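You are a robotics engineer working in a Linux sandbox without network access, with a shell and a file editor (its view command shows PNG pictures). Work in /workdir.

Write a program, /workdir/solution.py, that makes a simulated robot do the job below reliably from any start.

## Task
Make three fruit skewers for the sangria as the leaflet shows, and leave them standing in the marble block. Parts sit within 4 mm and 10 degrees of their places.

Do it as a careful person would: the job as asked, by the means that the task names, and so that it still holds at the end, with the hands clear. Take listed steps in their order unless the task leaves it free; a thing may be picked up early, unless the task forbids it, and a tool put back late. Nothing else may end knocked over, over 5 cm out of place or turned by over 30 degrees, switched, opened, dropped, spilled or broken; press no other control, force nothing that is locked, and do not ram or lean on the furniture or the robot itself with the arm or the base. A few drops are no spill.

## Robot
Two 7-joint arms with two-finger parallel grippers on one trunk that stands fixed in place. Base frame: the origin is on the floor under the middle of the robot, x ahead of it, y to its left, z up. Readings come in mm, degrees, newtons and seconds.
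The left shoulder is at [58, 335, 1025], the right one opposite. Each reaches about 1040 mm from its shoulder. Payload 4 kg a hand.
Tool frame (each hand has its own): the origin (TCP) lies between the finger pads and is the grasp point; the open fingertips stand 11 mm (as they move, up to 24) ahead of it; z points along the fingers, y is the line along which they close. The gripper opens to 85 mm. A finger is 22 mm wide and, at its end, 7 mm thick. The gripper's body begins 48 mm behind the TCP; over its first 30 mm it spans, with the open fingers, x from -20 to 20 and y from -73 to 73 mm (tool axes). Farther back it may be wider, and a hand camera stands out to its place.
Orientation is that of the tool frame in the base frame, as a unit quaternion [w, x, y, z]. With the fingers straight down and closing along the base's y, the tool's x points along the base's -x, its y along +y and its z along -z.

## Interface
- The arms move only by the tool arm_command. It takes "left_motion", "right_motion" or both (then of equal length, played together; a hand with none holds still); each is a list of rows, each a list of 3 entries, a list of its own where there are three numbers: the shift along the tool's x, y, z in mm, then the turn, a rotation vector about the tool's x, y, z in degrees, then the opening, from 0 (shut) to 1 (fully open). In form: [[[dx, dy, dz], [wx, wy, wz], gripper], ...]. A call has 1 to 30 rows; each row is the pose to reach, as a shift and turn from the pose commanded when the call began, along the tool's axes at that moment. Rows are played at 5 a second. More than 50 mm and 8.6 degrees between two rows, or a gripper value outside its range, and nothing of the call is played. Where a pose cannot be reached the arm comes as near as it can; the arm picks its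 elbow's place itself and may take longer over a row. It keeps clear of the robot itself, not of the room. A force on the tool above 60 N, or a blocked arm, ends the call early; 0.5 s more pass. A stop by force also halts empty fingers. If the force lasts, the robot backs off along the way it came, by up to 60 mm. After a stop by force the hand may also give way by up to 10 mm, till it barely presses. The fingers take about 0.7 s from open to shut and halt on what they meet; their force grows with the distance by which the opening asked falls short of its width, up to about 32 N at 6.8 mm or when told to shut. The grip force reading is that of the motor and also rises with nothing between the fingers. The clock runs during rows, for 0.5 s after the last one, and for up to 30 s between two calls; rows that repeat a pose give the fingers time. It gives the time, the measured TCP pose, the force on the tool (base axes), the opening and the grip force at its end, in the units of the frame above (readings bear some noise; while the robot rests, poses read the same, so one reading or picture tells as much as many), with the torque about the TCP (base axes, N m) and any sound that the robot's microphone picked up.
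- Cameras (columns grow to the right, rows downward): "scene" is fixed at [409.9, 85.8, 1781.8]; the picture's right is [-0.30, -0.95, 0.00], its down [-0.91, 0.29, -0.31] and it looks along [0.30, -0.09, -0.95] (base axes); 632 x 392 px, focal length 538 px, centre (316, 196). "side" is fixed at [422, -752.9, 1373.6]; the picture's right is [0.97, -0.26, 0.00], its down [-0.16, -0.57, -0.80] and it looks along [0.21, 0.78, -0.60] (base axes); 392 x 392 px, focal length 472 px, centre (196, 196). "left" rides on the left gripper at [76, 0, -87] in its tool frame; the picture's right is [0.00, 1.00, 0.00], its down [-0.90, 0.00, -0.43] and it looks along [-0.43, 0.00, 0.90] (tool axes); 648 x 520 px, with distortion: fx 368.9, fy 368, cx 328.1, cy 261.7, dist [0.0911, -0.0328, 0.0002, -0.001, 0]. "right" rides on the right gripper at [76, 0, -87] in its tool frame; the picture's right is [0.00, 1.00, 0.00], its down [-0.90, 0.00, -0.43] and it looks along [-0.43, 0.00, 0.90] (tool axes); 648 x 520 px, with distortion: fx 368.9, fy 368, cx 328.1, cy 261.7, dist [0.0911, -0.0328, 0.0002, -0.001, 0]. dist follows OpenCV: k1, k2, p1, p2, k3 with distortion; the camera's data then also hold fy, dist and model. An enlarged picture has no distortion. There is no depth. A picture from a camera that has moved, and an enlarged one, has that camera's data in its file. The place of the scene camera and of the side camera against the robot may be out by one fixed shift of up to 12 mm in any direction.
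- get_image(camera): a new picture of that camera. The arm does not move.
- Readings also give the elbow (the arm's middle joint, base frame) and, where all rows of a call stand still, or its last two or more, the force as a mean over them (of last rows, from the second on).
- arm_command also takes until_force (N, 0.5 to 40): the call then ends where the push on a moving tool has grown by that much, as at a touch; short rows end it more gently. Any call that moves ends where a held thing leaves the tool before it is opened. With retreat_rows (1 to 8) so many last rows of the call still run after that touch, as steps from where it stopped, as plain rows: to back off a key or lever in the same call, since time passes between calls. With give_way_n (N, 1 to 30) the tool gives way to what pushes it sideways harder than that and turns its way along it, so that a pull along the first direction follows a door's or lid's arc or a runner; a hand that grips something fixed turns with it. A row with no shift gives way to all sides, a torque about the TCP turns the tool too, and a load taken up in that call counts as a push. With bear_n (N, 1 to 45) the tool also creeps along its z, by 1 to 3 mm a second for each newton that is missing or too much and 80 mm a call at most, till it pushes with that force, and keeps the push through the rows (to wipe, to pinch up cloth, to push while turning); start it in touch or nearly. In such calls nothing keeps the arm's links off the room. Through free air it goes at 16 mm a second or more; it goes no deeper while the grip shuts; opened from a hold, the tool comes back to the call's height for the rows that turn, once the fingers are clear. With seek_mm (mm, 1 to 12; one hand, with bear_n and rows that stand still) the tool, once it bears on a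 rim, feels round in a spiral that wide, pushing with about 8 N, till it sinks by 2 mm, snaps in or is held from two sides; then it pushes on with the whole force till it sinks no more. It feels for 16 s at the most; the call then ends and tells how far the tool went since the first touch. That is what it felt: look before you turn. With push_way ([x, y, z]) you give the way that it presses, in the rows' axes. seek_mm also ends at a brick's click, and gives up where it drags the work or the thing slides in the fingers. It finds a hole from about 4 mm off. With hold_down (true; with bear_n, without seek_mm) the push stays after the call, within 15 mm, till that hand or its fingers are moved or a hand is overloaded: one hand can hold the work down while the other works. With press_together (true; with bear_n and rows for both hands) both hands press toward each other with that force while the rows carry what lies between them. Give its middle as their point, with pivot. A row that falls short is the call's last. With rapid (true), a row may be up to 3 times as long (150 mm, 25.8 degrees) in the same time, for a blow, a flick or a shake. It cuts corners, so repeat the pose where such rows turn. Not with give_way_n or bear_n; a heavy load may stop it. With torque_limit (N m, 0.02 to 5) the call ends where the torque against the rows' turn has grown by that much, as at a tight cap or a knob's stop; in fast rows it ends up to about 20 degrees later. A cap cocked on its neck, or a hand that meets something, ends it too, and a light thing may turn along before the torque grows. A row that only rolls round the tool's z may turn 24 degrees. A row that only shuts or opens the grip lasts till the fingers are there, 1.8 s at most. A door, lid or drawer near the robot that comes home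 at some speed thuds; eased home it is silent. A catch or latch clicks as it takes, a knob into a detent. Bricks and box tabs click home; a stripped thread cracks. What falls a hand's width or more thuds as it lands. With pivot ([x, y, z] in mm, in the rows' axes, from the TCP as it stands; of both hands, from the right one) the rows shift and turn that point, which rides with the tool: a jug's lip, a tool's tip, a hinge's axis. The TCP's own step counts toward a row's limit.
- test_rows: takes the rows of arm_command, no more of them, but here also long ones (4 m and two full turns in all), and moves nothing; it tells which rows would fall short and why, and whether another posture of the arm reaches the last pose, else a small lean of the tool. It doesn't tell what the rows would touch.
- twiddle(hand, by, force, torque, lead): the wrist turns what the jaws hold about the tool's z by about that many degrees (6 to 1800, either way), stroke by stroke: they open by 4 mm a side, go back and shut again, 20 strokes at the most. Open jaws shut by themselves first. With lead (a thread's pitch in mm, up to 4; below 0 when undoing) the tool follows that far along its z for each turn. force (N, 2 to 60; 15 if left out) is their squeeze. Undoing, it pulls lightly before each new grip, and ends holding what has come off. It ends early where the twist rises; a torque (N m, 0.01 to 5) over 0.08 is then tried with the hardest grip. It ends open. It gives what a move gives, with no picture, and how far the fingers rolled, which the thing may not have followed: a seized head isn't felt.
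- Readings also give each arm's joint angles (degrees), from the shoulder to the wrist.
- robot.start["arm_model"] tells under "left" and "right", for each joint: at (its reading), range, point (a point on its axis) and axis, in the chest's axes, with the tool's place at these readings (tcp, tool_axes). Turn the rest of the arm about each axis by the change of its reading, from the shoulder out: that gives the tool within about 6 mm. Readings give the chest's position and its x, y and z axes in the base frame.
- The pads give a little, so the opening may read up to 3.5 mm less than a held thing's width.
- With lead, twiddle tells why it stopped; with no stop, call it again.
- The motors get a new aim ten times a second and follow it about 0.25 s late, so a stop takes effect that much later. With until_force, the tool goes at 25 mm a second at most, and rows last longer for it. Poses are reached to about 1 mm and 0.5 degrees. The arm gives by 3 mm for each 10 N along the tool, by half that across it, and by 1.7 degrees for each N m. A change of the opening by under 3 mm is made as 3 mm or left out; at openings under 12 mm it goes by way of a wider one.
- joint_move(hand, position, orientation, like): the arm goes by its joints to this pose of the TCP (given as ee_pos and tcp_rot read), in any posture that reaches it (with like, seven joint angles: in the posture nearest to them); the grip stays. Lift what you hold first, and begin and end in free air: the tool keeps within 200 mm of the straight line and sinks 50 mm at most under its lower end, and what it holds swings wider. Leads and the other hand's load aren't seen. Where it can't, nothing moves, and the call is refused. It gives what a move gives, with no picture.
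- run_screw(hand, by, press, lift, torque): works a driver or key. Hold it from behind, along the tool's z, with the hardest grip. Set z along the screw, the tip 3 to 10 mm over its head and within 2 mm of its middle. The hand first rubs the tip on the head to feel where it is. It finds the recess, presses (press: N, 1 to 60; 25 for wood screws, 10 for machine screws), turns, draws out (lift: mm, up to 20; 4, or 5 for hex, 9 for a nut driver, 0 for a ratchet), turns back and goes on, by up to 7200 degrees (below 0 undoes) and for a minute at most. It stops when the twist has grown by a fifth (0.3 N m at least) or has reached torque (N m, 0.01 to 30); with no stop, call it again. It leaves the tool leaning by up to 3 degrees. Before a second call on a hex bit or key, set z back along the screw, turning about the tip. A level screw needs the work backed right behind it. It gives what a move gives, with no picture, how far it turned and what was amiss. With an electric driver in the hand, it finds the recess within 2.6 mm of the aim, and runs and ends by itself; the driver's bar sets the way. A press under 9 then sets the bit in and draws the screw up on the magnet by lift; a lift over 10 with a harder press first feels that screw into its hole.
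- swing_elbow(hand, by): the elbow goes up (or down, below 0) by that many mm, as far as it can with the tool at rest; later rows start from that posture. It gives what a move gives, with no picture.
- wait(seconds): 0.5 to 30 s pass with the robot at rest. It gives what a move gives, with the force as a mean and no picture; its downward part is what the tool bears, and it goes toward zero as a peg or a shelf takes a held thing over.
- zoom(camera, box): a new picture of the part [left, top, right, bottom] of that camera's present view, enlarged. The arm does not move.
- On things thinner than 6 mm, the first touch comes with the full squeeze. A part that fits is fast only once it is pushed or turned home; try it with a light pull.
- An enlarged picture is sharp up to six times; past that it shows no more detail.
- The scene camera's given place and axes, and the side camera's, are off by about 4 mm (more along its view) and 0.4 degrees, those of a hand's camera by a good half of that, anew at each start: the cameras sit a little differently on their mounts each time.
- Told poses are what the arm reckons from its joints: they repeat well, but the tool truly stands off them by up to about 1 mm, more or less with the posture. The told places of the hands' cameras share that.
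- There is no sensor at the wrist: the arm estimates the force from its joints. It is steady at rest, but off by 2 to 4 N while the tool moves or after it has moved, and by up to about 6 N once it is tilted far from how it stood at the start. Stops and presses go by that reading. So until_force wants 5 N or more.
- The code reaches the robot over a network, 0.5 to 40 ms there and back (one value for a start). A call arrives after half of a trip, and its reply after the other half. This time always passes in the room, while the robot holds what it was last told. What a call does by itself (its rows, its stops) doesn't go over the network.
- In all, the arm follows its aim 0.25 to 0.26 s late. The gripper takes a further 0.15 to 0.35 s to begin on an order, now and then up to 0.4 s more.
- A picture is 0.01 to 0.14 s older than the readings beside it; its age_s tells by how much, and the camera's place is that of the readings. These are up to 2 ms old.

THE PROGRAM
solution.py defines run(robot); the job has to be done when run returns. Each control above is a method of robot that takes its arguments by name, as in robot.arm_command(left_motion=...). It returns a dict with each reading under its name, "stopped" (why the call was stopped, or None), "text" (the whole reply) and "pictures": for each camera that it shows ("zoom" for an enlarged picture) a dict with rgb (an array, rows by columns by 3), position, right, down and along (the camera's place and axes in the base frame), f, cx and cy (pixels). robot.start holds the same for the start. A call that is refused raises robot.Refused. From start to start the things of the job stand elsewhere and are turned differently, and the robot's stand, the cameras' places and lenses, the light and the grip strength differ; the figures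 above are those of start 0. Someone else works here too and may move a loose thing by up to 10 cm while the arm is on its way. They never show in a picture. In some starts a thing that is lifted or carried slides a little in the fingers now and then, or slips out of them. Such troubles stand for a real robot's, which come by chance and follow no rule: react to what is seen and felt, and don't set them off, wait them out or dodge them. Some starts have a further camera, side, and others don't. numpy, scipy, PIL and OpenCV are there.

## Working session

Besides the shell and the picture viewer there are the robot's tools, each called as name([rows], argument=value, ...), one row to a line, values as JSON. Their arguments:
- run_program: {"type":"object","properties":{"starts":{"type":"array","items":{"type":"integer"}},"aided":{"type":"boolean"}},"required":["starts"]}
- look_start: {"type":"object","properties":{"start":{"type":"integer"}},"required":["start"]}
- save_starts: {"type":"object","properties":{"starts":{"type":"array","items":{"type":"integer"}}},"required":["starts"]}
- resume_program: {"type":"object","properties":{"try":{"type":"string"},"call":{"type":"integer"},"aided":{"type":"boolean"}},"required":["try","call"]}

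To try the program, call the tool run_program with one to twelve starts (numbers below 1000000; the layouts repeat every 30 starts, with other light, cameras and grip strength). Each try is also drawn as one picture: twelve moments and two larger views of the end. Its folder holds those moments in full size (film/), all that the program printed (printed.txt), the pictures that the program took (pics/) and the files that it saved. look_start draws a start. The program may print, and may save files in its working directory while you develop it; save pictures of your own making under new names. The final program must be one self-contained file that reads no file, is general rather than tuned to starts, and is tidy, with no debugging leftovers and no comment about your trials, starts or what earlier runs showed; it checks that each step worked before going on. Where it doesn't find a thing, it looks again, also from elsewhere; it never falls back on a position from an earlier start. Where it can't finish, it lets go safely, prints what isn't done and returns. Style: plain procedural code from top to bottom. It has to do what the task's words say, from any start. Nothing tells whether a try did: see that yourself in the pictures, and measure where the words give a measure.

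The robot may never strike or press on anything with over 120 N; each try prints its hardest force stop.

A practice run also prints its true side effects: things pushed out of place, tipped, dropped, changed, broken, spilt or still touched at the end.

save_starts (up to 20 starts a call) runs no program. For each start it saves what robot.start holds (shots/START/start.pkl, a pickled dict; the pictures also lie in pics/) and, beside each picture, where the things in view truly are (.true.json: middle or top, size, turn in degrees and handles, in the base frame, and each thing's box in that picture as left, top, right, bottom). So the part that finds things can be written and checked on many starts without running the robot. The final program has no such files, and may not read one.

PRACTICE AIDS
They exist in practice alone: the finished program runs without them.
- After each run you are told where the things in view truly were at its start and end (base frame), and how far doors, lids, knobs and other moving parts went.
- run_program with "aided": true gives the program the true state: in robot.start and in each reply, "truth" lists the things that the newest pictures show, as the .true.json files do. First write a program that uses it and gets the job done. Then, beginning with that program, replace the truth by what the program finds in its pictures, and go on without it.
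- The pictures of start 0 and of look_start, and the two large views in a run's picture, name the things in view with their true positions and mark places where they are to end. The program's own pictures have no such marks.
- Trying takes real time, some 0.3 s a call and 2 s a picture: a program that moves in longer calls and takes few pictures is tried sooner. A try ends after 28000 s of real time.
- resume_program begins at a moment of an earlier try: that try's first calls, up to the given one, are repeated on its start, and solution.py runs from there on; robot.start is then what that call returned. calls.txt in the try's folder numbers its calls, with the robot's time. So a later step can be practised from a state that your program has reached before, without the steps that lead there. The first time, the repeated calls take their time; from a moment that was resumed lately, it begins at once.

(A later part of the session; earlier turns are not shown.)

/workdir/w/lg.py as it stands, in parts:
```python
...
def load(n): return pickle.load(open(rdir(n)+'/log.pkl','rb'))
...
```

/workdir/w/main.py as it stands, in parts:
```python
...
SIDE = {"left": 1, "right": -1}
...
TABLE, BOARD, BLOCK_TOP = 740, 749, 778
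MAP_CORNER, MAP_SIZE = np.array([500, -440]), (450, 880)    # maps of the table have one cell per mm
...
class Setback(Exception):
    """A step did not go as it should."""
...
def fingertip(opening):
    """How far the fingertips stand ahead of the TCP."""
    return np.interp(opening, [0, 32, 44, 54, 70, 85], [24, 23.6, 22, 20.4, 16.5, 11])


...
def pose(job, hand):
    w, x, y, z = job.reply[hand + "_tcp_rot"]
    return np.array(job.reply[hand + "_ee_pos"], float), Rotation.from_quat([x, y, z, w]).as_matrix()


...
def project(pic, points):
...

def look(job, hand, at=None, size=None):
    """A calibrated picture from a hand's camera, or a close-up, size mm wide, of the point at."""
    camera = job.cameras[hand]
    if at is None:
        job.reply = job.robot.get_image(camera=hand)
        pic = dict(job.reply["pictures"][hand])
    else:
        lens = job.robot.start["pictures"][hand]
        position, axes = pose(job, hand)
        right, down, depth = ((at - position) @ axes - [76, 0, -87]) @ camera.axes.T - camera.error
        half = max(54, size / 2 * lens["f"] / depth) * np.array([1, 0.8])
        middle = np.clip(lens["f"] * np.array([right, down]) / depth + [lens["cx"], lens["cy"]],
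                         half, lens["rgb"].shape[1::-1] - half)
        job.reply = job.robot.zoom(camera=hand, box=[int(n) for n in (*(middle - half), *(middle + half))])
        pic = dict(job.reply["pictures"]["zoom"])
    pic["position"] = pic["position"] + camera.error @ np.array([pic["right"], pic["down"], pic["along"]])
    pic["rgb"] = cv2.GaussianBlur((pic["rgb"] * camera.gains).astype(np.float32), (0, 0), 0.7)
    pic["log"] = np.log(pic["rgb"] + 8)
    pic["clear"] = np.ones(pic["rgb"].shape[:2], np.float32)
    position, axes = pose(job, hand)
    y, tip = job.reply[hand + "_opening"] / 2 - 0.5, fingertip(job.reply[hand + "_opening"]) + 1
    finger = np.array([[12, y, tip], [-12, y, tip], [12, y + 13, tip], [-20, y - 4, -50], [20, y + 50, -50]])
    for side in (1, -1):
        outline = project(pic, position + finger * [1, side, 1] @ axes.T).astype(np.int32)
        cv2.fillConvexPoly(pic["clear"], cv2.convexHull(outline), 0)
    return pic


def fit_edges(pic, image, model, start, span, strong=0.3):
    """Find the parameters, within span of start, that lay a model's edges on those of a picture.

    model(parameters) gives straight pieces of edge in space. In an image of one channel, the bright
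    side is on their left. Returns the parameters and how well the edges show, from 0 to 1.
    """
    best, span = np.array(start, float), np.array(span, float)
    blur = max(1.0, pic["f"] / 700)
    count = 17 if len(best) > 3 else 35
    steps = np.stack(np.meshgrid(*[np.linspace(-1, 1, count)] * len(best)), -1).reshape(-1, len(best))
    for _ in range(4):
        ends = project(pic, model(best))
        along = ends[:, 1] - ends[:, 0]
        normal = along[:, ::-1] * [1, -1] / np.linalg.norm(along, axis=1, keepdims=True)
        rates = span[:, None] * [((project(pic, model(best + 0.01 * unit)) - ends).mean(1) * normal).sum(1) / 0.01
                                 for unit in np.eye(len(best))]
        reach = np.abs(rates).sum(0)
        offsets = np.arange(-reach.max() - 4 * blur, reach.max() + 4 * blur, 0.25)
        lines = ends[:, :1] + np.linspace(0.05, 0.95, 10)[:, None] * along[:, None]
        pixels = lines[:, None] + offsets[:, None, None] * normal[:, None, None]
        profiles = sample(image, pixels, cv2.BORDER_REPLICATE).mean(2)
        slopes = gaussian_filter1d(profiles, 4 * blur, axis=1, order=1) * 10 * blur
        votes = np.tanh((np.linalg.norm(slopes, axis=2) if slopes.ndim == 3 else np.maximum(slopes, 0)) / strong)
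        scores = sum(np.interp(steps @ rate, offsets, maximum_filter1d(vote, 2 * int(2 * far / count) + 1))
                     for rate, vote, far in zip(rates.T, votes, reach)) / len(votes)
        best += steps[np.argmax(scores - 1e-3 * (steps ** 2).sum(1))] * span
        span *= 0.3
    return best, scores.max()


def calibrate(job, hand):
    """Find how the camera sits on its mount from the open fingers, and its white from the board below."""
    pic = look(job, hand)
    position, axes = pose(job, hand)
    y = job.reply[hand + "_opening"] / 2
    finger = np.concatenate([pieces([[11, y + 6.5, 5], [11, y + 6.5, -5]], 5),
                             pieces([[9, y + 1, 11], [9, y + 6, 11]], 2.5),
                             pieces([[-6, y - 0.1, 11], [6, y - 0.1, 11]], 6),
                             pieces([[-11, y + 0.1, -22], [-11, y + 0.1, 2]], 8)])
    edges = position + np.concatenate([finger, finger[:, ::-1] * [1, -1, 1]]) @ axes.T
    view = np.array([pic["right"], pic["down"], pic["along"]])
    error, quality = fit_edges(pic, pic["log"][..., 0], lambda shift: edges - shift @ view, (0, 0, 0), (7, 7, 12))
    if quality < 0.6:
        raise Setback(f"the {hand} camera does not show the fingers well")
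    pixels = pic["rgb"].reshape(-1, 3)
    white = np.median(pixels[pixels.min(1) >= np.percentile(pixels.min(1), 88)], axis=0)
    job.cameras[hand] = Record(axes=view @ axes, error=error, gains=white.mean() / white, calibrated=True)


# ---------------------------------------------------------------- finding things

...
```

```bash
cd /workdir; sed -n 430,860p w/main.py
```

```text
def find_board(pic):
    """The corners of the board below the camera."""
    mask = white_mask(top_view(pic, BOARD)).astype(np.uint8)
    mask[LEAFLET_X - MAP_CORNER[0] - 5:] = 0
    mask = cv2.morphologyEx(mask, cv2.MORPH_OPEN, np.ones((7, 7), np.uint8))
    outlines = cv2.findContours(mask, cv2.RETR_EXTERNAL, cv2.CHAIN_APPROX_SIMPLE)[0]
    if not outlines:
        raise Setback("no board is seen")
    return cv2.boxPoints(cv2.minAreaRect(max(outlines, key=cv2.contourArea)))[:, ::-1] + MAP_CORNER


def pin_direction(mask, place, yaw):
    """The heading of the pin that leaves a handle lying along yaw; None if it has none."""
    yaws = np.add.outer([yaw, yaw + 180], np.arange(-8, 8.1, 0.5)).ravel()
    lines = np.array([place + np.arange(34, 120, 2)[:, None] * heading(turn) for turn in yaws])
    scores = sample(cv2.GaussianBlur(mask.astype(np.float32), (0, 0), 1.5), (lines[..., :2] - MAP_CORNER)[..., ::-1])
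    scores = scores.mean(1)
    return yaws[scores.argmax()] if scores.max() > 0.3 else None


def behind_stack(job, hand, pic, point):
    """Whether the camera sees this point through or close by a skewer that stands in the block."""
    heights = np.arange(BLOCK_TOP + 25, BLOCK_TOP + 135, 5)
    ray = point + np.outer((heights - point[2]) / (pic["position"][2] - point[2]), pic["position"] - point)
    return any(stack and apart(ray.T, socket(job.blocks[hand], index)).min() < 20
               for index, stack in enumerate(job.stacks))


def scan(job, hand, pic):
    """Bring the list of loose things up to date with what this picture shows."""
    def in_view(thing):
        points = footprint(thing) + PARTS[thing.kind].height / 2 * UP
        return sample(pic["clear"], project(pic, points)).mean() > 0.8 and not behind_stack(job, hand, pic, thing.at)

    found = []
    for kind, part in PARTS.items():
        mask = colour_mask(top_view(pic, job.ground + part.height / 2), kind)
        if kind == "skewer":
            handles = match_shape(mask, rectangle(HANDLE_LENGTH + 2, part.width + 2), range(0, 180, 5), 0.5)
            matches = [(place, pin_direction(mask, place, yaw)) for place, yaw in handles]
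        else:
            mask = cv2.morphologyEx(mask.astype(np.uint8), cv2.MORPH_CLOSE, np.ones((5, 5), np.uint8))
            matches = match_shape(mask, circle(23 if kind == "orange" else part.width / 2), [0], 0.5)
        for place, yaw in matches:
            place[2] = job.ground[tuple(cells(place))]
            on_leaflet = place[0] > LEAFLET_X - 10 and abs(place[1]) < LEAFLET_HALF_WIDTH + 60
            if yaw is not None and not on_leaflet and not behind_stack(job, hand, pic, place):
                found.append(Record(kind=kind, at=place, yaw=yaw))

    def among(thing, others, distance):
        return any(other.kind == thing.kind and apart(other.at, thing.at) < distance for other in others)

    plain = [thing for thing in found if in_view(thing)]
    things = plain + [thing for thing in job.things if not in_view(thing) and not among(thing, plain, 25)]
    job.things = things + [thing for thing in found if not among(thing, things, 30)]


def survey(job, shift=(0, 0, 0)):
    """Look over the whole table with both hands: the boards, the block and all loose things."""
    pictures, ground = [], np.full(MAP_SIZE, TABLE, np.float32)
    for hand in SIDE:
        use(job, hand)
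        set_opening(job, hand, 85)
        travel(job, hand, np.add([630, 275 * SIDE[hand], 1000], shift), (0, CAMERA_DOWN_TILT), settle=2)
        if not job.cameras[hand].calibrated:
            calibrate(job, hand)
        pictures.append((hand, look(job, hand)))
        raise_map(ground, find_board(pictures[-1][1]), BOARD)
        travel(job, hand, np.add([640, 0, 960], shift), (0, CAMERA_DOWN_TILT), settle=2)
        pictures.append((hand, look(job, hand)))
        block = find_block(pictures[-1][1])
        if not block:
            raise Setback("the block is not seen")
        job.blocks[hand] = block
        raise_map(ground, block.top + turned(rectangle(BLOCK_WIDTH, BLOCK_LENGTH), block.yaw), BLOCK_TOP)
    job.ground, job.things = ground, []
    for hand, pic in pictures[1::2] + pictures[::2]:
        scan(job, hand, pic)


def find_tip(pic, near, radius):
    """The tip of a standing pin, which shows as a dark dot; None if there is none within radius of near."""
    offsets = np.moveaxis(np.mgrid[-radius - 2:radius + 2:0.1, -radius - 2:radius + 2:0.1], 0, -1)
    places = near + np.pad(offsets, ((0, 0), (0, 0), (0, 1)))
    view = cv2.GaussianBlur(sample(pic["log"][..., 0], project(pic, places), cv2.BORDER_REPLICATE), (0, 0), 2)
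    rim = np.sort([np.roll(view, np.round(step[:2]).astype(int), (0, 1)) for step in circle(14, 12)[1:]], axis=0)
    core = np.max([np.roll(view, np.round(step[:2]).astype(int), (0, 1)) for step in circle(4, 6)[1:]], axis=0)
    scores = (rim[:6].mean(0) - core) * (np.linalg.norm(offsets, axis=2) < radius)
    return places[np.unravel_index(scores.argmax(), scores.shape)] if scores.max() > 0.15 else None


def fit_bore(pic, kind, foot):
    """The lower end of the bore of an upright fruit that is seen from above; None if it doesn't show."""
    edges = np.concatenate([pieces(circle(radius) + height * UP, 99) for radius, height in PARTS[kind].rings])
    found, quality = fit_edges(pic, pic["log"], lambda place: place + edges, foot, (7, 5, 6))
    return found if quality > 0.4 else None


# ---------------------------------------------------------------- picking up

def grasp_of(thing, hand, yaw, tilt):
    """The pose in which the pads hold a thing just above the ground."""
    part = PARTS[thing.kind]
    point = thing.at + (15 * heading(thing.yaw) if thing.kind == "skewer" else 0)
    lean, waist = np.radians(max(abs(tilt), 1)), min(8 + part.height / 8, 12)
    pad_middle = (min(waist / np.tan(lean), 22 * np.cos(lean)) - waist * np.tan(lean)) / 2
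    ahead = np.copysign(1, tilt) * (fingertip(part.width) * np.sin(lean) - 11 * np.cos(lean) + pad_middle)
    position = point - ahead * heading(yaw) + (finger_drop(tilt, part.width) + 1) * UP
    return Record(thing=thing, hand=hand, angles=np.array([unwrapped(hand, yaw), tilt]), position=position,
                  opening=part.width + 14)


def strain(grasp):
    """How awkward a grasp is for the arm."""
    side = SIDE[grasp.hand]
    fingers = attitude(*grasp.angles)[:, 2]
    reach = np.linalg.norm(grasp.position + 40 * UP - 310 * fingers - [60, 335 * side, 1025])
    return (4 * max(0, reach - 715) + 2 * max(0, 380 - reach) + 4 * max(0, grasp.angles[0] * side - 130)
            + 0.3 * max(0, -side * (grasp.position - 310 * fingers)[1]))


def choose_grasp(job, things, last=None):
    """The easiest grasp, with room for the hand, on any of these things; the last one while it will do."""
    options = []
    for thing in things:
        maps, body = obstacle_maps(job, job.hand, but=thing), hand_points(PARTS[thing.kind].width + 14)
        for hand, side in SIDE.items():
            if thing.kind == "skewer":      # the one nearest to the block goes first, before pins stand there
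                ways = [(thing.yaw, tilt, abs(tilt + 22) - thing.at[0] / 5) for tilt in (-28, -22, -16, -10)]
            else:
                ways = [(yaw, THREADING_TILT, abs(yaw + 50 * side) / 5 - thing.at[1] / 20) for yaw in range(-180, 180, 10)]
            for yaw, tilt, cost in ways:
                grasp = grasp_of(thing, hand, yaw, tilt)
                grasp.room = room(maps, grasp.position + body @ attitude(yaw, tilt).T, -1)
                cost += strain(grasp) + (400, 60, 20, 5, 0)[grasp.room]
                cost += 80 * sum(alike(grasp, failed, 25) for failed in job.failed)
                options.append((cost - 15 * bool(last and alike(grasp, last, 5)), grasp))
    return min(options, key=lambda option: option[0])[1]


def alike(grasp, other, degrees):
    return (grasp.hand == other.hand and np.linalg.norm(grasp.angles - other.angles) < degrees
            and apart(grasp.thing.at, other.thing.at) < 15)


def look_again(job, grasp):
    """Look where a grasp's thing is now; returns the nearest of its kind, or None."""
    scan(job, grasp.hand, look(job, grasp.hand))
    near = [thing for thing in job.things if thing.kind == grasp.thing.kind and apart(thing.at, grasp.thing.at) < 130]
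    return min(near, key=lambda thing: apart(thing.at, grasp.thing.at), default=None)


def reach_for(job, kind):
    """Bring the open fingers round a thing of this kind, following it if it has been moved."""
    thing = grasp = None
    for _ in range(10):
        things = [thing] if thing else [other for other in job.things if other.kind == kind]
        if not things:
            raise Setback(f"no loose {kind} is seen")
        grasp = choose_grasp(job, things, grasp)
        hand = grasp.hand
        use(job, hand)
        job.opening[hand] = grasp.opening
        job.failed.append(grasp)
        travel(job, hand, grasp.position + 55 * UP, grasp.angles, settle=2)
        thing = look_again(job, grasp)
        job.failed.pop()
        if not thing or not alike(choose_grasp(job, [thing], grasp), grasp, 5) or apart(thing.at, grasp.thing.at) > 6:
            continue
        grasp = grasp_of(thing, hand, thing.yaw if kind == "skewer" else grasp.angles[0], grasp.angles[1])
        move(job, hand, grasp.position + 45 * UP, grasp.angles)
        lower(job, hand, grasp.position + 8 * UP, step=5)
        height = lower(job, hand, grasp.position - 9 * UP, grasp.position[2] + 4, step=2)
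        if height < grasp.position[2] + 6:
            grasp.ground = height - finger_drop(grasp.angles[1], grasp.opening)
            grasp.position[2] += grasp.ground - thing.at[2]
            move(job, hand, grasp.position, settle=1)
            thing = look_again(job, grasp)
            if thing and apart(thing.at, grasp.thing.at) < 3.5:
                grasp.thing = thing
                return grasp
        else:
            job.failed.append(grasp)
        move(job, hand, pose(job, hand)[0] + 55 * UP, step=20)
    raise Setback(f"the fingers did not get round a {kind}")


def pick(job, kind):
    """Take a loose thing of this kind and lift it a little."""
    grasp = reach_for(job, kind)
    hand, thing, part = grasp.hand, grasp.thing, PARTS[kind]
    set_opening(job, hand, 0)
    if not part.width - 7 < job.reply[hand + "_opening"] < part.width + 2:
        job.failed.append(grasp)
        set_opening(job, hand, grasp.opening)
        raise Setback(f"the fingers did not close on the {kind}")
    position, axes = pose(job, hand)
    foot = np.append(thing.at[:2], grasp.ground)
    if kind == "skewer":
        foot += part.width / 2 * UP - HANDLE_LENGTH / 2 * heading(grasp.angles[0])
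        points = foot - 8 * UP + np.outer(np.arange(0, HANDLE_LENGTH + PIN_LENGTH, 5), heading(grasp.angles[0]))
    else:
        points = foot + circle(part.width / 2)
    job.things.remove(thing)
    job.load = Record(kind=kind, foot=(foot - position) @ axes * [1, 0, 1], points=(points - position) @ axes,
                      angles=grasp.angles)
    move(job, hand, position + 42 * UP, step=15)


# ---------------------------------------------------------------- putting together

def holding_at(job, foot, angles):
    """Where the TCP has to be for the foot of the held thing to be at that point."""
    return foot - attitude(*angles) @ job.load.foot


def aim_at_socket(job, hand, mouth, angles):
    """Look at the handle's foot and the socket below it; returns where the socket's mouth is."""
    position, axes = pose(job, hand)
    pic = look(job, hand, position + axes @ job.load.foot, 70)
    position, axes = pose(job, hand)
    foot, half = position + axes @ job.load.foot, PARTS["skewer"].width / 2
    handle = turned(pieces([[-half, half, 12], [-half, half, 2]], 5).tolist()
                    + pieces([[-half, half - 2, 0], [-half, 2 - half, 0]], 3).tolist()
                    + pieces([[-half, -half, 2], [-half, -half, 12]], 5).tolist(), angles[0])
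    shift, quality = fit_edges(pic, pic["log"][..., 0] - pic["log"][..., 2],
                               lambda p: foot + handle + p[0] * heading(angles[0] + 90) + p[1] * UP, (0, 0), (2, 12), 0.2)
    if quality < 0.35:
        raise Setback("the handle does not sit in the fingers as it should")
    job.load.foot = job.load.foot + (shift[0] * heading(angles[0] + 90) + shift[1] * UP) @ axes
    half = SOCKET_WIDTH / 2
    rim = turned(np.concatenate([pieces([[3 - half, -half, 0], [0.5 - half, -half, 0]], 1.2),
                                 pieces([[-half, 2 - half, 0], [-half, half - 2, 0]], 3),
                                 pieces([[0.5 - half, half, 0], [3 - half, half, 0]], 1.2)]) - 0.8 * UP, angles[0])
    shift, quality = fit_edges(pic, pic["log"][..., 2], lambda p: mouth + rim + [*p, 0], (0, 0), (4, 4))
    return mouth + [*shift, 0] if quality > 0.4 else mouth


def stand_skewer(job, index):
    """Turn the held skewer upright and let its handle down into a socket."""
    hand, block = job.hand, job.blocks[job.hand]
    angles = (block.yaw, job.load.angles[1] + 90)
    front = block.top - 135 * heading(block.yaw) + SIDE[hand] * SOCKET_PITCH / 2 * heading(block.yaw + 90)
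    travel(job, hand, holding_at(job, front + 28 * UP, angles), angles, step=25, settle=2)
    block = fit_block(look(job, hand), block)
    if not block:
        raise Setback("the block is not where it was")
    mouth, angles = socket(block, index), (block.yaw, angles[1])
    move(job, hand, holding_at(job, mouth + 28 * UP - 60 * heading(block.yaw), angles), angles, step=25)
    move(job, hand, holding_at(job, mouth + 24 * UP, angles), step=25)
    for height in (16, 10):
        move(job, hand, holding_at(job, mouth + height * UP, angles), settle=2)
        mouth = aim_at_socket(job, hand, mouth, angles)
    for attempt in range(3):
        at_mouth = holding_at(job, mouth, angles)
        for height in (5, 3):
            move(job, hand, at_mouth + height * UP, settle=1)
        bottom = at_mouth - (SOCKET_DEPTH + 6) * UP
        depth = at_mouth[2] - lower(job, hand, bottom, at_mouth[2] - SOCKET_DEPTH + 4, step=2)
        if depth < SOCKET_DEPTH - 5:
            command(job, hand, [(np.zeros(3), np.zeros(3))] * 3, bear_n=8, seek_mm=3,
                    push_way=list(-UP @ pose(job, hand)[1]))
            depth = at_mouth[2] - pose(job, hand)[0][2]
        if depth > SOCKET_DEPTH - 5:
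            return let_go(job, hand, index)
        move(job, hand, holding_at(job, mouth + 12 * UP, angles), angles, step=10, settle=2)
        mouth = aim_at_socket(job, hand, mouth, angles)
    raise Setback("the handle does not go into the socket")


def aim_at_pin(job, hand, tip, angles):
    """Bring the held fruit's bore over a pin's tip, looking through it; returns where the tip is."""
    for _ in range(4):
        move(job, hand, holding_at(job, tip + 9 * UP, angles), step=15, settle=2)
        position, axes = pose(job, hand)
        pic = look(job, hand, position + axes @ job.load.foot, 60)
        position, axes = pose(job, hand)
        foot = fit_bore(pic, job.load.kind, position + axes @ job.load.foot)
        if foot is None:
            raise Setback(f"the {job.load.kind} does not sit in the fingers as it should")
        job.load.foot = (foot - position) @ axes
        sight = foot - pic["position"]
        seen = find_tip(pic, foot + sight * (tip[2] - foot[2]) / sight[2], 3)
        tip = tip if seen is None else seen
        if apart(tip, foot) < 1.2:
            break
    return tip


def thread_fruit(job, index):
    """Carry the held fruit to a skewer, low over the table, and slide it down the pin."""
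    hand, block = job.hand, job.blocks[job.hand]
    angles, ahead = (block.yaw, THREADING_TILT), heading(block.yaw)
    rest = seat(job, hand, index, len(job.stacks[index]) - 1)
    tip = seat(job, hand, index, 0) + PIN_LENGTH * UP
    here = pose(job, hand)[0]
    front = holding_at(job, tip - 115 * ahead, angles)
    if here[0] > front[0]:
        travel(job, hand, np.array([front[0], *here[1:]]), job.load.angles, step=25)
    travel(job, hand, np.array([*front[:2], here[2]]), angles, step=25)
    move(job, hand, front + 12 * UP, step=25)
    for back in (45, 38, 55):
        move(job, hand, holding_at(job, tip + 12 * UP - back * ahead, angles), step=25, settle=2)
        seen = find_tip(look(job, hand, tip, 40), tip, 11)
        if seen is not None:
            break
    else:
        raise Setback("the pin is not where it should be")
    tip = seen
    move(job, hand, holding_at(job, tip + 12 * UP, angles), step=20)
    for attempt in range(3):
        tip = aim_at_pin(job, hand, tip, angles)
        at_tip = holding_at(job, tip, angles)
        move(job, hand, at_tip + 5 * UP)
        if lower(job, hand, at_tip - 16 * UP, step=2, force=6) < at_tip[2] - 12:
            seated = holding_at(job, np.append(tip[:2], rest[2]), angles)
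            lower(job, hand, seated + 8 * UP, step=5)
            lower(job, hand, seated - 7 * UP, seated[2] + 5, step=2, force=6)
            return let_go(job, hand, index)
        move(job, hand, at_tip + 10 * UP, step=10)
    raise Setback(f"the {job.load.kind} does not go onto the pin")


def let_go(job, hand, index):
    """Open the fingers and draw them back from a skewer in the block."""
    kind, job.load = job.load.kind, None
    position, axes = pose(job, hand)
    move(job, hand, position + 0.5 * UP)
    set_opening(job, hand, PARTS[kind].width + 14)
    move(job, hand, position - 55 * axes[:, 2] + 10 * UP, step=15)


def in_place(job, kind, index):
    """Look whether a skewer, or a fruit on it, is where it belongs."""
    hand, part, layer = job.hand, PARTS[kind], len(job.stacks[index]) - 1
    yaw = job.blocks[hand].yaw
    rest = seat(job, hand, index, max(layer, 0))
    travel(job, hand, rest + 40 * UP - 105 * heading(yaw), (yaw, 55), settle=1)
    if kind == "skewer":
        points = rest + turned([[-8, y, z] for y in (-3, 0, 3) for z in range(-32, -4, 4)], yaw)
    else:
        radius, height = (0.3 * part.width, part.height) if part.height < 20 else (0.45 * part.width, 0.6 * part.height)
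        points = rest + height * UP + turned(circle(radius)[8:17], yaw)
    pic = look(job, hand)
    return sample(colour_mask(pic["rgb"], kind).astype(np.float32), project(pic, points)).mean() > 0.5


def put_down(job, hand):
    """Lay the held thing on a free spot of the table in front of the block."""
    load = job.load
    angles = (90 * SIDE[hand] if load.kind == "skewer" else -50 * SIDE[hand], load.angles[1])
    maps = obstacle_maps(job, hand)
    body = np.concatenate([hand_points(PARTS[load.kind].width + 14), load.points]) @ attitude(*angles).T
    spots = [np.array([x, y * SIDE[hand], TABLE - body[:, 2].min()]) for x in (620, 590, 650, 560) for y in (0, 50, 100, -50)]
    spot = max(spots, key=lambda spot: room(maps, spot + body, -2))
    travel(job, hand, spot + 45 * UP, angles, step=25)
    lower(job, hand, spot - 8 * UP, spot[2] + 6)
    job.load = None
    set_opening(job, hand, PARTS[load.kind].width + 14)
    move(job, hand, pose(job, hand)[0] + 55 * UP, step=20)


def recover(job):
    """After a setback: rise clear, and lay down what is still held."""
    hand = job.hand
    position = pose(job, hand)[0]
    job.angles[hand] = yaw_and_tilt(job, hand)
    move(job, hand, np.append(position[:2], max(position[2], 860)), step=20)
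    if job.load:
        put_down(job, hand)


def add_part(job, kind, index):
    """Put one part in its place, with a fresh look and another try after each setback."""
    job.failed = []
    for attempt in range(6):
        try:
            if attempt:
                recover(job)
                if in_place(job, kind, index):
                    return True
                survey(job, (-25 * (attempt % 3 - 1), 0, 0))
            pick(job, kind)
            (stand_skewer if kind == "skewer" else thread_fruit)(job, index)
            if in_place(job, kind, index):
                return True
            print(f"The {kind} is not seen in its place.")
        except (Setback, job.robot.Refused) as setback:
            print(f"Setback with the {kind} for socket {index + 1}: {setback}.")
    return False


def run(robot):
    job = Record(robot=robot, reply=robot.start, hand=None, load=None, things=[], failed=[], blocks={},
                 stacks=[[], [], []], opening={hand: 85 for hand in SIDE},
                 ground=np.full(MAP_SIZE, BLOCK_TOP, np.float32),
                 cameras={hand: Record(error=np.zeros(3), gains=np.ones(3), calibrated=False) for hand in SIDE})
    job.angles = {hand: yaw_and_tilt(job, hand) for hand in SIDE}
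    job.blocks = {hand: Record(top=np.zeros(3), yaw=0) for hand in SIDE}
    park(job, "right")
    survey(job)
    for step, kind in enumerate(PARTS):
        for index, stack in enumerate(job.stacks):
            if len(stack) == step and add_part(job, kind, index):
                stack.append(kind)
    recover(job)
    park(job, job.hand)
    for index, stack in enumerate(job.stacks):
        missing = list(PARTS)[len(stack):]
        print(f"Skewer {index + 1}: " + ("not done, it lacks " + ", ".join(missing) if missing else "done"))
```

```bash
cd /workdir; cat w/dbg.py; echo ------; cat w/lg.py; echo -----; cat w/mo.py
```

```text
# ======== practice-only logging ========
import pickle, traceback, sys, time as _time
LOG = []
class _Spy:
    def __init__(s, robot): s._r = robot; s.start = robot.start; s.Refused = robot.Refused; s.n = 0
    def __getattr__(s, name):
        f = getattr(s._r, name)
        def call(**kw):
            s.n += 1
            if HOOK: HOOK(s, name, kw)
            try: r = f(**kw)
            except s._r.Refused as e:
                LOG.append(dict(t='refused', name=name, kw=kw, why=str(e))); raise
            st = []; fr = sys._getframe(1)
            while fr and fr.f_code.co_name != 'run': st.append(fr.f_code.co_name); fr = fr.f_back
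            e = {k: v for k, v in r.items() if k != 'pictures'}
            e['pictures'] = {c: dict(p, rgb=cv2.imencode('.png', np.asarray(p['rgb']))[1]) for c, p in r.get('pictures', {}).items()}
            LOG.append(dict(t='call', n=s.n, name=name, kw=kw, r=e, stack=st[::-1]))
            return r
        return call
HOOK = None
def _wrap(name):
    f = globals()[name]
    def g(*a, **k):
        out = f(*a, **k)
        job = a[0] if hasattr(a[0], 'robot') else None
        keep = [x for x in a if isinstance(x, (str, int, float, tuple)) or (isinstance(x, np.ndarray) and x.size < 10)]
        LOG.append(pickle.loads(pickle.dumps(dict(t='fn', name=name, by=sys._getframe(1).f_code.co_name, args=keep, out=out,
                   load=job and job.load and (job.load.kind, job.load.foot), cams=job and name == 'calibrate' and job.cameras))))
        return out
    globals()[name] = g
for _n in 'fit_edges fit_block find_tip fit_bore lower reach_for aim_at_socket aim_at_pin in_place pick calibrate look_again'.split(): _wrap(_n)
_run = run
def run(robot):
    t0 = _time.time(); spy = _Spy(robot)
    LOG.append(dict(t='start', r={k: v for k, v in robot.start.items()}))
    try: _run(spy)
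    except Exception: traceback.print_exc(file=sys.stdout)
    finally:
        pickle.dump(LOG, open('log.pkl', 'wb')); print('calls', spy.n, 'real', round(_time.time() - t0))
------
import sys,glob,pickle,cv2,numpy as np
sys.path.insert(0,'/workdir/w'); from mo import mont
def rdir(n):
    n=str(n); a,_,b=n.partition('.')
    return sorted(glob.glob(f'/workdir/runs/{int(a):03d}_start{b or "*"}'))[0]
def load(n): return pickle.load(open(rdir(n)+'/log.pkl','rb'))
if __name__=='__main__':
    runs=sys.argv[1].split(',')
    if len(sys.argv)==2: print(' '.join(f"{i}{e['cam'][0]}:{e['tag']}" for i,e in enumerate(load(runs[0])))); sys.exit()
    cols=int(sys.argv[2]); ims=[]
    for run in runs:
      L=load(run)
      for a in sys.argv[3:]:
        for i in ([int(a)] if a.isdigit() else [i for i,e in enumerate(L) if e['tag']==a]):
            im=np.ascontiguousarray(L[i]['pic']['rgb'][:,:,::-1]); im=np.clip(im*1.25,0,255).astype('uint8')
            cv2.putText(im,f"{run} {i} {L[i]['tag']}",(4,24),0,0.8,(0,255,255),2); ims.append(im)
    W=min(648,1700//cols); mont(ims,'/workdir/w/o.png',cols,W,W*520//648)
-----
import sys,cv2,numpy as np,glob,os
def mont(files,out,cols=2,W=648,H=520):
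    ims=[]
    for f in files:
        im=cv2.imread(f) if isinstance(f,str) else f
        s=min(W/im.shape[1],H/im.shape[0])
        if abs(s-1)>1e-3: im=cv2.resize(im,None,fx=s,fy=s,interpolation=cv2.INTER_AREA if s<1 else cv2.INTER_CUBIC)
        c=np.zeros((H,W,3),np.uint8); c[:min(H,im.shape[0]),:min(W,im.shape[1])]=im[:H,:W]
        if isinstance(f,str): cv2.putText(c,os.path.basename(f)[:-4],(4,16),0,0.5,(0,255,255),1)
        ims.append(c)
    while len(ims)%cols: ims.append(np.zeros_like(ims[0]))
    cv2.imwrite(out,np.vstack([np.hstack(ims[i:i+cols]) for i in range(0,len(ims),cols)]))
if __name__=='__main__':
    d=glob.glob(f'runs/{int(sys.argv[1]):03d}_*')[0]
    cols=int(sys.argv[2]); fs=[]
    for n in sys.argv[3:]: fs+=sorted(glob.glob(f'{d}/pics/{int(n):03d}_*.png'))
    W=min(648,1700//cols)
    mont(fs,'w/o.png',cols,W,W*520//648)
```

```bash
cd /workdir; cat w/t1.py | head -40; python3 - <<'E'
import sys; sys.path.insert(0,'w')
from lg import *
L=load('7.1'); print(L[5].keys()); print({k:(v if k!='rgb' else 0) for k,v in L[5]['pic'].items()})
L=load('8.2')
for e in L: print(e['t'], e.get('name'), list(e['r'].keys()) if 'r' in e else '', list(e['r'].get('pictures',{})) if 'r' in e else '')
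print(L[-1]['r']['text'][:600])
E
```

```text
import sys; sys.path.insert(0,'w')
from lg import *
from core import *
np.set_printoptions(suppress=True,linewidth=200,precision=2)
def toolof(p):
    a=np.radians(25.5); C=np.array([[0,1,0],[-np.cos(a),0,-np.sin(a)],[-np.sin(a),0,np.cos(a)]]).T
    R=np.column_stack([p['right'],p['down'],p['along']])@C.T
    return p['position']-R@[76,0,-87],R
def draw(im,pic,seg,col=(0,0,255)):
    for a,b in project(pic,seg):
        cv2.line(im,tuple(np.round(a*16).astype(int)),tuple(np.round(b*16).astype(int)),col,1,cv2.LINE_AA,4)
def fingers(w,P=(0,0,0,0)):
    a,b,c,d=P
    half=np.concatenate([pieces([[11,w+6.5+a,-8],[11,w+6.5+a,4]],6),pieces([[9+b,w+6,11],[9+b,w+1,11]],2.5),
        pieces([[6,w+c,11],[-6,w+c,11]],6),pieces([[-11,w+d,2],[-11,w+d,-22]],8)])
    return np.concatenate([half,half[:,::-1]*[1,-1,1]])[:,::-1]
if __name__=='__main__':
  ims=[];D=[]
  for s in range(1,7):
    L=load(f'7.{s}')
    for e in L:
        if e['tag'] in('fingersz',):
            p=e['pic']; t,R=toolof(p); w=e['last'][e['cam']+'_opening']/2
            img=np.log(p['rgb'][:,:,0].astype('float32')+8)
            m=lambda d:(fingers(w)-d)@R.T+t
            d,q=fit_edges(p,img,m,[0,0,0],[7,7,9])
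            P,q2=fit_edges(p,img,lambda P:(fingers(w,P)-d)@R.T+t,[0,0,0,0],[1.5]*4)
            print(s,e['cam'],d,round(q,2),P,round(q2,2)); D.append(d)
            im=np.ascontiguousarray(p['rgb'][:,:,::-1]); im=np.clip(im*1.6,0,255).astype('uint8'); draw(im,p,m(d)); ims.append(np.hstack([im[180:480,:150],im[180:480,-150:]]))
  print(np.mean(D,0),np.std(D,0))
  mont(ims,'w/o.png',4,400,400)
dict_keys(['cam', 'tag', 'pic', 'truth', 'last'])
{'position': array([ 721.6, -290.1, 1012.4]), 'right': array([-2.e-03, -1.e+00, -9.e-04]), 'down': array([-1.e+00,  2.e-03, -5.e-04]), 'along': array([ 5.e-04,  9.e-04, -1.e+00]), 'f': 368.9, 'cx': 328.1, 'cy': 261.7, 'fy': 368.0, 'dist': array([ 0.0911, -0.0328,  0.0002, -0.001 ,  0.    ]), 'model': 'radial', 'age_s': 0.047, 'rgb': 0}
start None ['stopped', 'text', 'time', 'left_ee_pos', 'left_tcp_rot', 'left_ft_force', 'left_moment', 'left_opening', 'left_finger_force', 'left_joint angles', 'left_elbow', 'right_ee_pos', 'right_tcp_rot', 'right_ft_force', 'right_moment', 'right_opening', 'right_finger_force', 'right_joint angles', 'right_elbow', 'chest position', 'chest axes', 'truth', 'pictures', 'arm_model'] ['scene', 'right', 'left', 'side']
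call arm_command ['stopped', 'text', 'time', 'left_ee_pos', 'left_tcp_rot', 'left_ft_force', 'left_moment', 'left_opening', 'left_finger_force', 'left_joint angles', 'left_elbow', 'right_ee_pos', 'right_tcp_rot', 'right_ft_force', 'right_moment', 'right_opening', 'right_finger_force', 'right_joint angles', 'right_elbow', "right joints allow a turn about the tool's z of", 'chest position', 'chest axes', 'truth', 'pictures'] []
call arm_command ['stopped', 'text', 'time', 'left_ee_pos', 'left_tcp_rot', 'left_ft_force', 'left_mean force', 'left_moment', 'left_opening', 'left_finger_force', 'left_joint angles', 'left_elbow', 'right_ee_pos', 'right_tcp_rot', 'right_ft_force', 'right_mean force', 'right_moment', 'right_opening', 'right_finger_force', 'right_joint angles', 'right_elbow', "left joints allow a turn about the tool's z of", 'chest position', 'chest axes', 'truth', 'pictures'] []
call get_image ['stopped', 'text', 'taken', 'truth', 'pictures'] ['left']
taken
```

```bash
cd /workdir; python3 - <<'E'
import sys; sys.path.insert(0,'w')
from lg import *
from scipy.spatial.transform import Rotation
np.set_printoptions(suppress=True,precision=2,linewidth=200)
def tp(r,h):
    w,x,y,z=r[h+'_tcp_rot']; return np.array(r[h+'_ee_pos']),Rotation.from_quat([x,y,z,w]).as_matrix()
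L=load('8.2'); print(L[-1]['r']['taken'])
s=L[0]['r']
for h in('left','right'):
    p=s['pictures'][h]; t,R=tp(s,h); print(h,(p['position']-t)@R, np.array([p['right'],p['down'],p['along']])@R)
p=L[-1]['r']['pictures']['left']; t,R=tp(L[-2]['r'],'left'); print((p['position']-t)@R, np.array([p['right'],p['down'],p['along']])@R)
for run in ('7.1','7.2'):
  L=load(run)
  for e in L:
    if e['cam'] in('left','right') and e['last'] and e['cam']+'_ee_pos' in e['last']:
        p=e['pic']; t,R=tp(e['last'],e['cam']); 
        a=np.radians(25.46); C=np.array([[0,1,0],[-np.cos(a),0,-np.sin(a)],[-np.sin(a),0,np.cos(a)]])
        dR=Rotation.from_matrix(C.T@np.array([p['right'],p['down'],p['along']])@R).as_rotvec(degrees=True)
        if e['tag'] in('survey','fingersz','skpre','fprez','skmouthz','fabovez'): print(run,e['cam'],e['tag'],(p['position']-t)@R,dR)
E
```

```text
left [ 76.3   0.5 -86.8] [[ 0.    1.    0.  ]
 [-0.9   0.   -0.43]
 [-0.43 -0.    0.9 ]]
right [ 76.33  -0.1  -87.15] [[ 0.    1.    0.  ]
 [-0.9   0.   -0.43]
 [-0.43 -0.    0.9 ]]
[ 74.98  -0.6  -86.86] [[ 0.    1.   -0.  ]
 [-0.9   0.   -0.43]
 [-0.43  0.    0.9 ]]
7.1 left survey [ 75.91   0.62 -86.68] [-0.05 -0.04 -0.14]
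7.1 right survey [ 76.46  -0.12 -86.71] [-0.07  0.04 -0.02]
7.1 left fingersz [ 76.06   0.71 -86.56] [-0.05  0.08 -0.17]
7.1 right fingersz [ 76.86  -0.2  -86.85] [ 0.    0.05 -0.13]
7.2 left survey [ 74.8   -0.6  -86.95] [ 0.01 -0.04  0.07]
7.2 right survey [ 74.81   0.1  -87.58] [ 0.04 -0.04  0.07]
7.2 left fingersz [ 75.37  -0.7  -86.94] [0.03 0.05 0.09]
7.2 right fingersz [ 75.07   0.11 -87.9 ] [ 0.02 -0.01  0.09]
```

```bash
cd /workdir; python3 - <<'E'
import sys; sys.path.insert(0,'w')
from lg import *
from scipy.spatial.transform import Rotation
np.set_printoptions(suppress=True,precision=2,linewidth=200)
def tp(r,h):
    w,x,y,z=r[h+'_tcp_rot']; return np.array(r[h+'_ee_pos']),Rotation.from_quat([x,y,z,w]).as_matrix()
for run in ('7.2',):
  L=load(run)
  for e in L[:70]:
    if e['cam'] in('left','right') and e['last'] and e['cam']+'_ee_pos' in e['last']:
        p=e['pic']; t,R=tp(e['last'],e['cam']); 
        a=np.radians(25.46); C=np.array([[0,1,0],[-np.cos(a),0,-np.sin(a)],[-np.sin(a),0,np.cos(a)]])
        dR=Rotation.from_matrix(C.T@np.array([p['right'],p['down'],p['along']])@R).as_rotvec(degrees=True)
        print(run,e['cam'],e['tag'].ljust(9),(p['position']-t)@R-[76,0,-87],dR, 'base', p['position']-t-R@[76,0,-87],t)
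for n in range(6):
    s=pickle.load(open(f'shots/{n}/start.pkl','rb'))
    for h in('left','right'):
        p=s['pictures'][h]; t,R=tp(s,h); print(n,h,(p['position']-t)@R-[76,0,-87])
E
```

```text
7.2 left survey    [-1.2  -0.6   0.05] [ 0.01 -0.04  0.07] base [-1.06  0.6  -0.57] [ 560.7  279.7 1000.6]
7.2 right survey    [-1.19  0.1  -0.58] [ 0.04 -0.04  0.07] base [-1.33 -0.1   0.01] [ 560.3 -279.8 1000. ]
7.2 left fingers   [-0.63 -0.7   0.06] [0.03 0.05 0.09] base [-0.54  0.7  -0.33] [690.1 290.  900.8]
7.2 left fingersz  [-0.63 -0.7   0.06] [0.03 0.05 0.09] base [-0.54  0.7  -0.33] [690.1 290.  900.8]
7.2 left middle    [-1.03 -0.4  -0.02] [0.06 0.05 0.07] base [-0.94  0.39 -0.43] [640.4   0.1 930.4]
7.2 right fingers   [-0.89  0.11 -0.76] [0.02 0.02 0.09] base [-1.13 -0.11  0.31] [ 690.  -289.8  899.4]
7.2 right fingersz  [-0.93  0.11 -0.9 ] [ 0.02 -0.01  0.09] base [-1.23 -0.11  0.41] [ 690.  -289.8  899.4]
7.2 right middle    [-1.15 -0.09 -0.89] [ 0.08 -0.03  0.03] base [-1.43  0.08  0.31] [639.7   0.1 930. ]
7.2 right skhover   [-0.3   0.82  0.14] [-0.03 -0.02  0.07] base [-0.85  0.27 -0.02] [581.6 -18.3 839.8]
7.2 right skabovez  [-0.6  -0.   -0.82] [ 0.02 -0.1   0.15] base [-0.98  0.02 -0.25] [740.9  66.2 857.1]
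7.2 left skhover   [ 0.52 -0.47  0.16] [0.07 0.12 0.02] base [-0.52  0.35 -0.34] [639.4  -4.  839.3]
7.2 left skabovez  [-0.97 -0.4  -0.38] [-0.05 -0.05  0.1 ] base [-0.71  0.41 -0.76] [739.1 -10.7 857.1]
7.2 right skhover   [-0.01  0.86 -0.4 ] [ 0.01 -0.06  0.1 ] base [-0.87 -0.08  0.38] [688.6  41.  840.1]
7.2 right skabovez  [-0.23  0.19 -0.92] [-0.01 -0.06  0.04] base [-0.94 -0.17  0.13] [739.8 -89.2 858.5]
0 left [ 0.4 -0.3 -0.1]
0 right [ 0.13 -0.2  -0.05]
1 left [-0.72 -0.37  0.15]
1 right [-0.8  -0.05 -0.2 ]
2 left [0.3 0.5 0.2]
2 right [ 0.33 -0.1  -0.15]
3 left [-0.9  0.6  0.4]
3 right [-0.5   0.92 -0.2 ]
4 left [-0.9 -0.8  0.1]
4 right [-1.2  0.  -0.3]
5 left [0.1  0.83 0.4 ]
5 right [ 0.5   0.23 -0.2 ]
```

```bash
cd /workdir; python3 - <<'E'
s=open('w/main.py').read()
a=s.index('def look(job, hand, at=None'); b=s.index('def fit_edges')
s=s[:a]+'''def look(job, hand, at=None, size=None):
    """A calibrated picture from a hand's camera, or a close-up, size mm wide, of the point at."""
    camera, (position, axes) = job.cameras[hand], pose(job, hand)
    if at is None:
        pic = dict(job.robot.get_image(camera=hand)["pictures"][hand])
    else:
        lens = job.robot.start["pictures"][hand]
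        right, down, depth = camera.axes @ ((at - position) @ axes - camera.place)
        half = max(54, size / 2 * lens["f"] / depth) * np.array([1, 0.8])
        middle = np.clip(lens["f"] * np.array([right, down]) / depth + [lens["cx"], lens["cy"]],
                         half, lens["rgb"].shape[1::-1] - half)
        box = [int(n) for n in (*(middle - half), *(middle + half))]
        pic = dict(job.robot.zoom(camera=hand, box=box)["pictures"]["zoom"])
    pic["position"] = position + axes @ camera.place
    pic["right"], pic["down"], pic["along"] = camera.axes @ axes.T
    pic["rgb"] = cv2.GaussianBlur((pic["rgb"] * camera.gains).astype(np.float32), (0, 0), 0.7)
    pic["log"] = np.log(pic["rgb"] + 8)
    pic["clear"] = np.ones(pic["rgb"].shape[:2], np.float32)
    y, tip = job.reply[hand + "_opening"] / 2 - 0.5, fingertip(job.reply[hand + "_opening"]) + 1
    finger = np.array([[12, y, tip], [-12, y, tip], [12, y + 13, tip], [-20, y - 4, -50], [20, y + 50, -50]])
    for side in (1, -1):
        outline = project(pic, position + finger * [1, side, 1] @ axes.T).astype(np.int32)
        cv2.fillConvexPoly(pic["clear"], cv2.convexHull(outline), 0)
    return pic


'''+s[b:]
a=s.index('    view = np.array([pic["right"], pic["down"], pic["along"]])\n    error'); b=s.index('# ---------------------------------------------------------------- finding things')
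s=s[:a]+'''    view = camera.axes @ axes.T
    error, quality = fit_edges(pic, pic["log"][..., 0], lambda shift: edges - shift @ view, (0, 0, 0), (7, 7, 12))
    if quality < 0.6:
        raise Setback(f"the {hand} camera does not show the fingers well")
    pixels = pic["rgb"].reshape(-1, 3)
    white = np.median(pixels[pixels.min(1) >= np.percentile(pixels.min(1), 88)], axis=0)
    camera.place, camera.gains, camera.calibrated = camera.place + error @ camera.axes, white.mean() / white, True


'''+s[b:]
s=s.replace('''def calibrate(job, hand):
    """Find how the camera sits on its mount from the open fingers, and its white from the board below."""
    pic = look(job, hand)
''','''def told_camera(job, hand):
    """A hand's camera in its tool frame, as the robot tells it at the start."""
    pic, (position, axes) = job.robot.start["pictures"][hand], pose(job, hand)
    view = np.array([pic["right"], pic["down"], pic["along"]])
    return Record(place=(pic["position"] - position) @ axes, axes=view @ axes, gains=np.ones(3), calibrated=False)


def calibrate(job, hand):
    """Find how the camera sits on its mount from the open fingers, and its white from the board below."""
    camera, pic = job.cameras[hand], look(job, hand)
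''')
s=s.replace('''    job = Record(robot=robot, reply=robot.start, hand=None, load=None, things=[], failed=[], blocks={},
                 stacks=[[], [], []], opening={hand: 85 for hand in SIDE},
                 ground=np.full(MAP_SIZE, BLOCK_TOP, np.float32),
                 cameras={hand: Record(error=np.zeros(3), gains=np.ones(3), calibrated=False) for hand in SIDE})
''','''    job = Record(robot=robot, reply=robot.start, hand=None, load=None, things=[], failed=[], stacks=[[], [], []],
                 opening={hand: 85 for hand in SIDE}, ground=np.full(MAP_SIZE, BLOCK_TOP, np.float32))
    job.cameras = {hand: told_camera(job, hand) for hand in SIDE}
''')
s=s.replace('''    pic = look(job, hand, position + axes @ job.load.foot, 70)
    position, axes = pose(job, hand)
''','''    pic = look(job, hand, position + axes @ job.load.foot, 70)
''')
s=s.replace('''        pic = look(job, hand, position + axes @ job.load.foot, 60)
        position, axes = pose(job, hand)
''','''        pic = look(job, hand, position + axes @ job.load.foot, 60)
''')
open('w/main.py','w').write(s)
E
cat w/main.py w/dbg.py > solution.py; python3 -c "
import ast;ast.parse(open('/workdir/solution.py').read())"
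```

```text
(no output)
```

run_program(starts=[2], aided=true)

```text
start 2: the program ran to its end; ended at 1395 s after 934 calls; force stops 0; side effects: none; picture: runs/009_start2/film.png
truly, at the start (base frame, mm): marble block middle [761.0, -11.0, 759.0], turned -91.0 degrees; bamboo skewer middle [584.0, -47.0, 748.0], turned 94.0 degrees; orange wheel middle [776.0, -242.0, 755.0], turned 34.0 degrees; melon ball middle [583.0, 284.0, 761.0], turned 155.0 degrees; lemon wheel middle [755.0, 283.0, 755.0], turned -16.0 degrees; cored strawberry middle [595.0, -318.0, 764.0], turned -116.0 degrees; bamboo skewer middle [635.0, 24.0, 748.0], turned -82.0 degrees; orange wheel middle [601.0, -222.0, 755.0], turned -16.0 degrees; melon ball middle [667.0, 285.0, 761.0], turned -39.0 degrees; lemon wheel middle [668.0, 187.0, 755.0], turned -82.0 degrees; cored strawberry middle [585.0, 191.0, 764.0], turned 135.0 degrees; bamboo skewer middle [687.0, 13.0, 748.0], turned 86.0 degrees; orange wheel middle [680.0, -327.0, 755.0], turned -31.0 degrees; melon ball middle [754.0, 190.0, 761.0], turned 107.0 degrees; lemon wheel middle [691.0, -237.0, 755.0], turned 72.0 degrees; cored strawberry middle [764.0, -342.0, 764.0], turned -121.0 degrees
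truly, at the end (base frame, mm): marble block middle [761.0, -11.0, 759.0], turned -91.0 degrees; bamboo skewer middle [584.0, -47.0, 748.0], turned 94.0 degrees; orange wheel middle [776.0, -242.0, 755.0], turned 34.0 degrees; melon ball middle [583.0, 284.0, 761.0], turned 155.0 degrees; lemon wheel middle [755.0, 283.0, 755.0], turned -16.0 degrees; cored strawberry middle [595.0, -318.0, 764.0], turned -116.0 degrees; bamboo skewer middle [632.0, 25.0, 748.0], turned -89.0 degrees; orange wheel middle [601.0, -222.0, 755.0], turned -16.0 degrees; melon ball middle [667.0, 285.0, 761.0], turned -39.0 degrees; lemon wheel middle [668.0, 187.0, 755.0], turned -82.0 degrees; cored strawberry middle [585.0, 191.0, 764.0], turned 135.0 degrees; bamboo skewer middle [668.0, -73.0, 748.0], turned 85.0 degrees; orange wheel middle [680.0, -327.0, 755.0], turned -31.0 degrees; melon ball middle [754.0, 190.0, 761.0], turned 107.0 degrees; lemon wheel middle [691.0, -237.0, 755.0], turned 72.0 degrees; cored strawberry middle [764.0, -342.0, 764.0], turned -121.0 degrees
Setback with the skewer for socket 1: the arm fell short of a pose.
Setback with the skewer for socket 1: the arm fell short of a pose.
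Setback with the skewer for socket 1: the arm fell short of a pose.
Setback with the skewer for socket 1: the arm fell short of a pose.
Setback with the skewer for socket 1: the fingers did not get round a skewer.
Setback with the skewer for socket 1: the fingers did not get round a skewer.
Setback with the skewer for socket 2: the fingers did not get round a skewer.
Setback with the skewer for socket 2: the fingers did not get round a skewer.
Setback with the skewer for socket 2: the fingers did not get round a skewer.
Setback with the skewer for socket 2: the fingers did not get round a skewer.
Setback with the skewer for socket 2: the fingers did not get round a skewer.
Setback with the skewer for socket 2: the fingers did not get round a skewer.
Setback with the skewer for socket 3: the fingers did not get round a skewer.
Setback with the skewer for socket 3: the fingers did not get round a skewer.
Setback with the skewer for socket 3: the fingers did not get round a skewer.
Setback with the skewer for socket 3: the fingers did not get round a skewer.
Setback with the skewer for socket 3: the fingers did not get round a skewer.
Setback with the skewer for socket 3: the fingers did not get round a skewer.
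Skewer 1: not done, it lacks skewer, orange, melon, lemon, strawberry
Skewer 2: not done, it lacks skewer, orange, melon, lemon, strawberry
Skewer 3: not done, it lacks skewer, orange, melon, lemon, strawberry
calls 934 real 898
```

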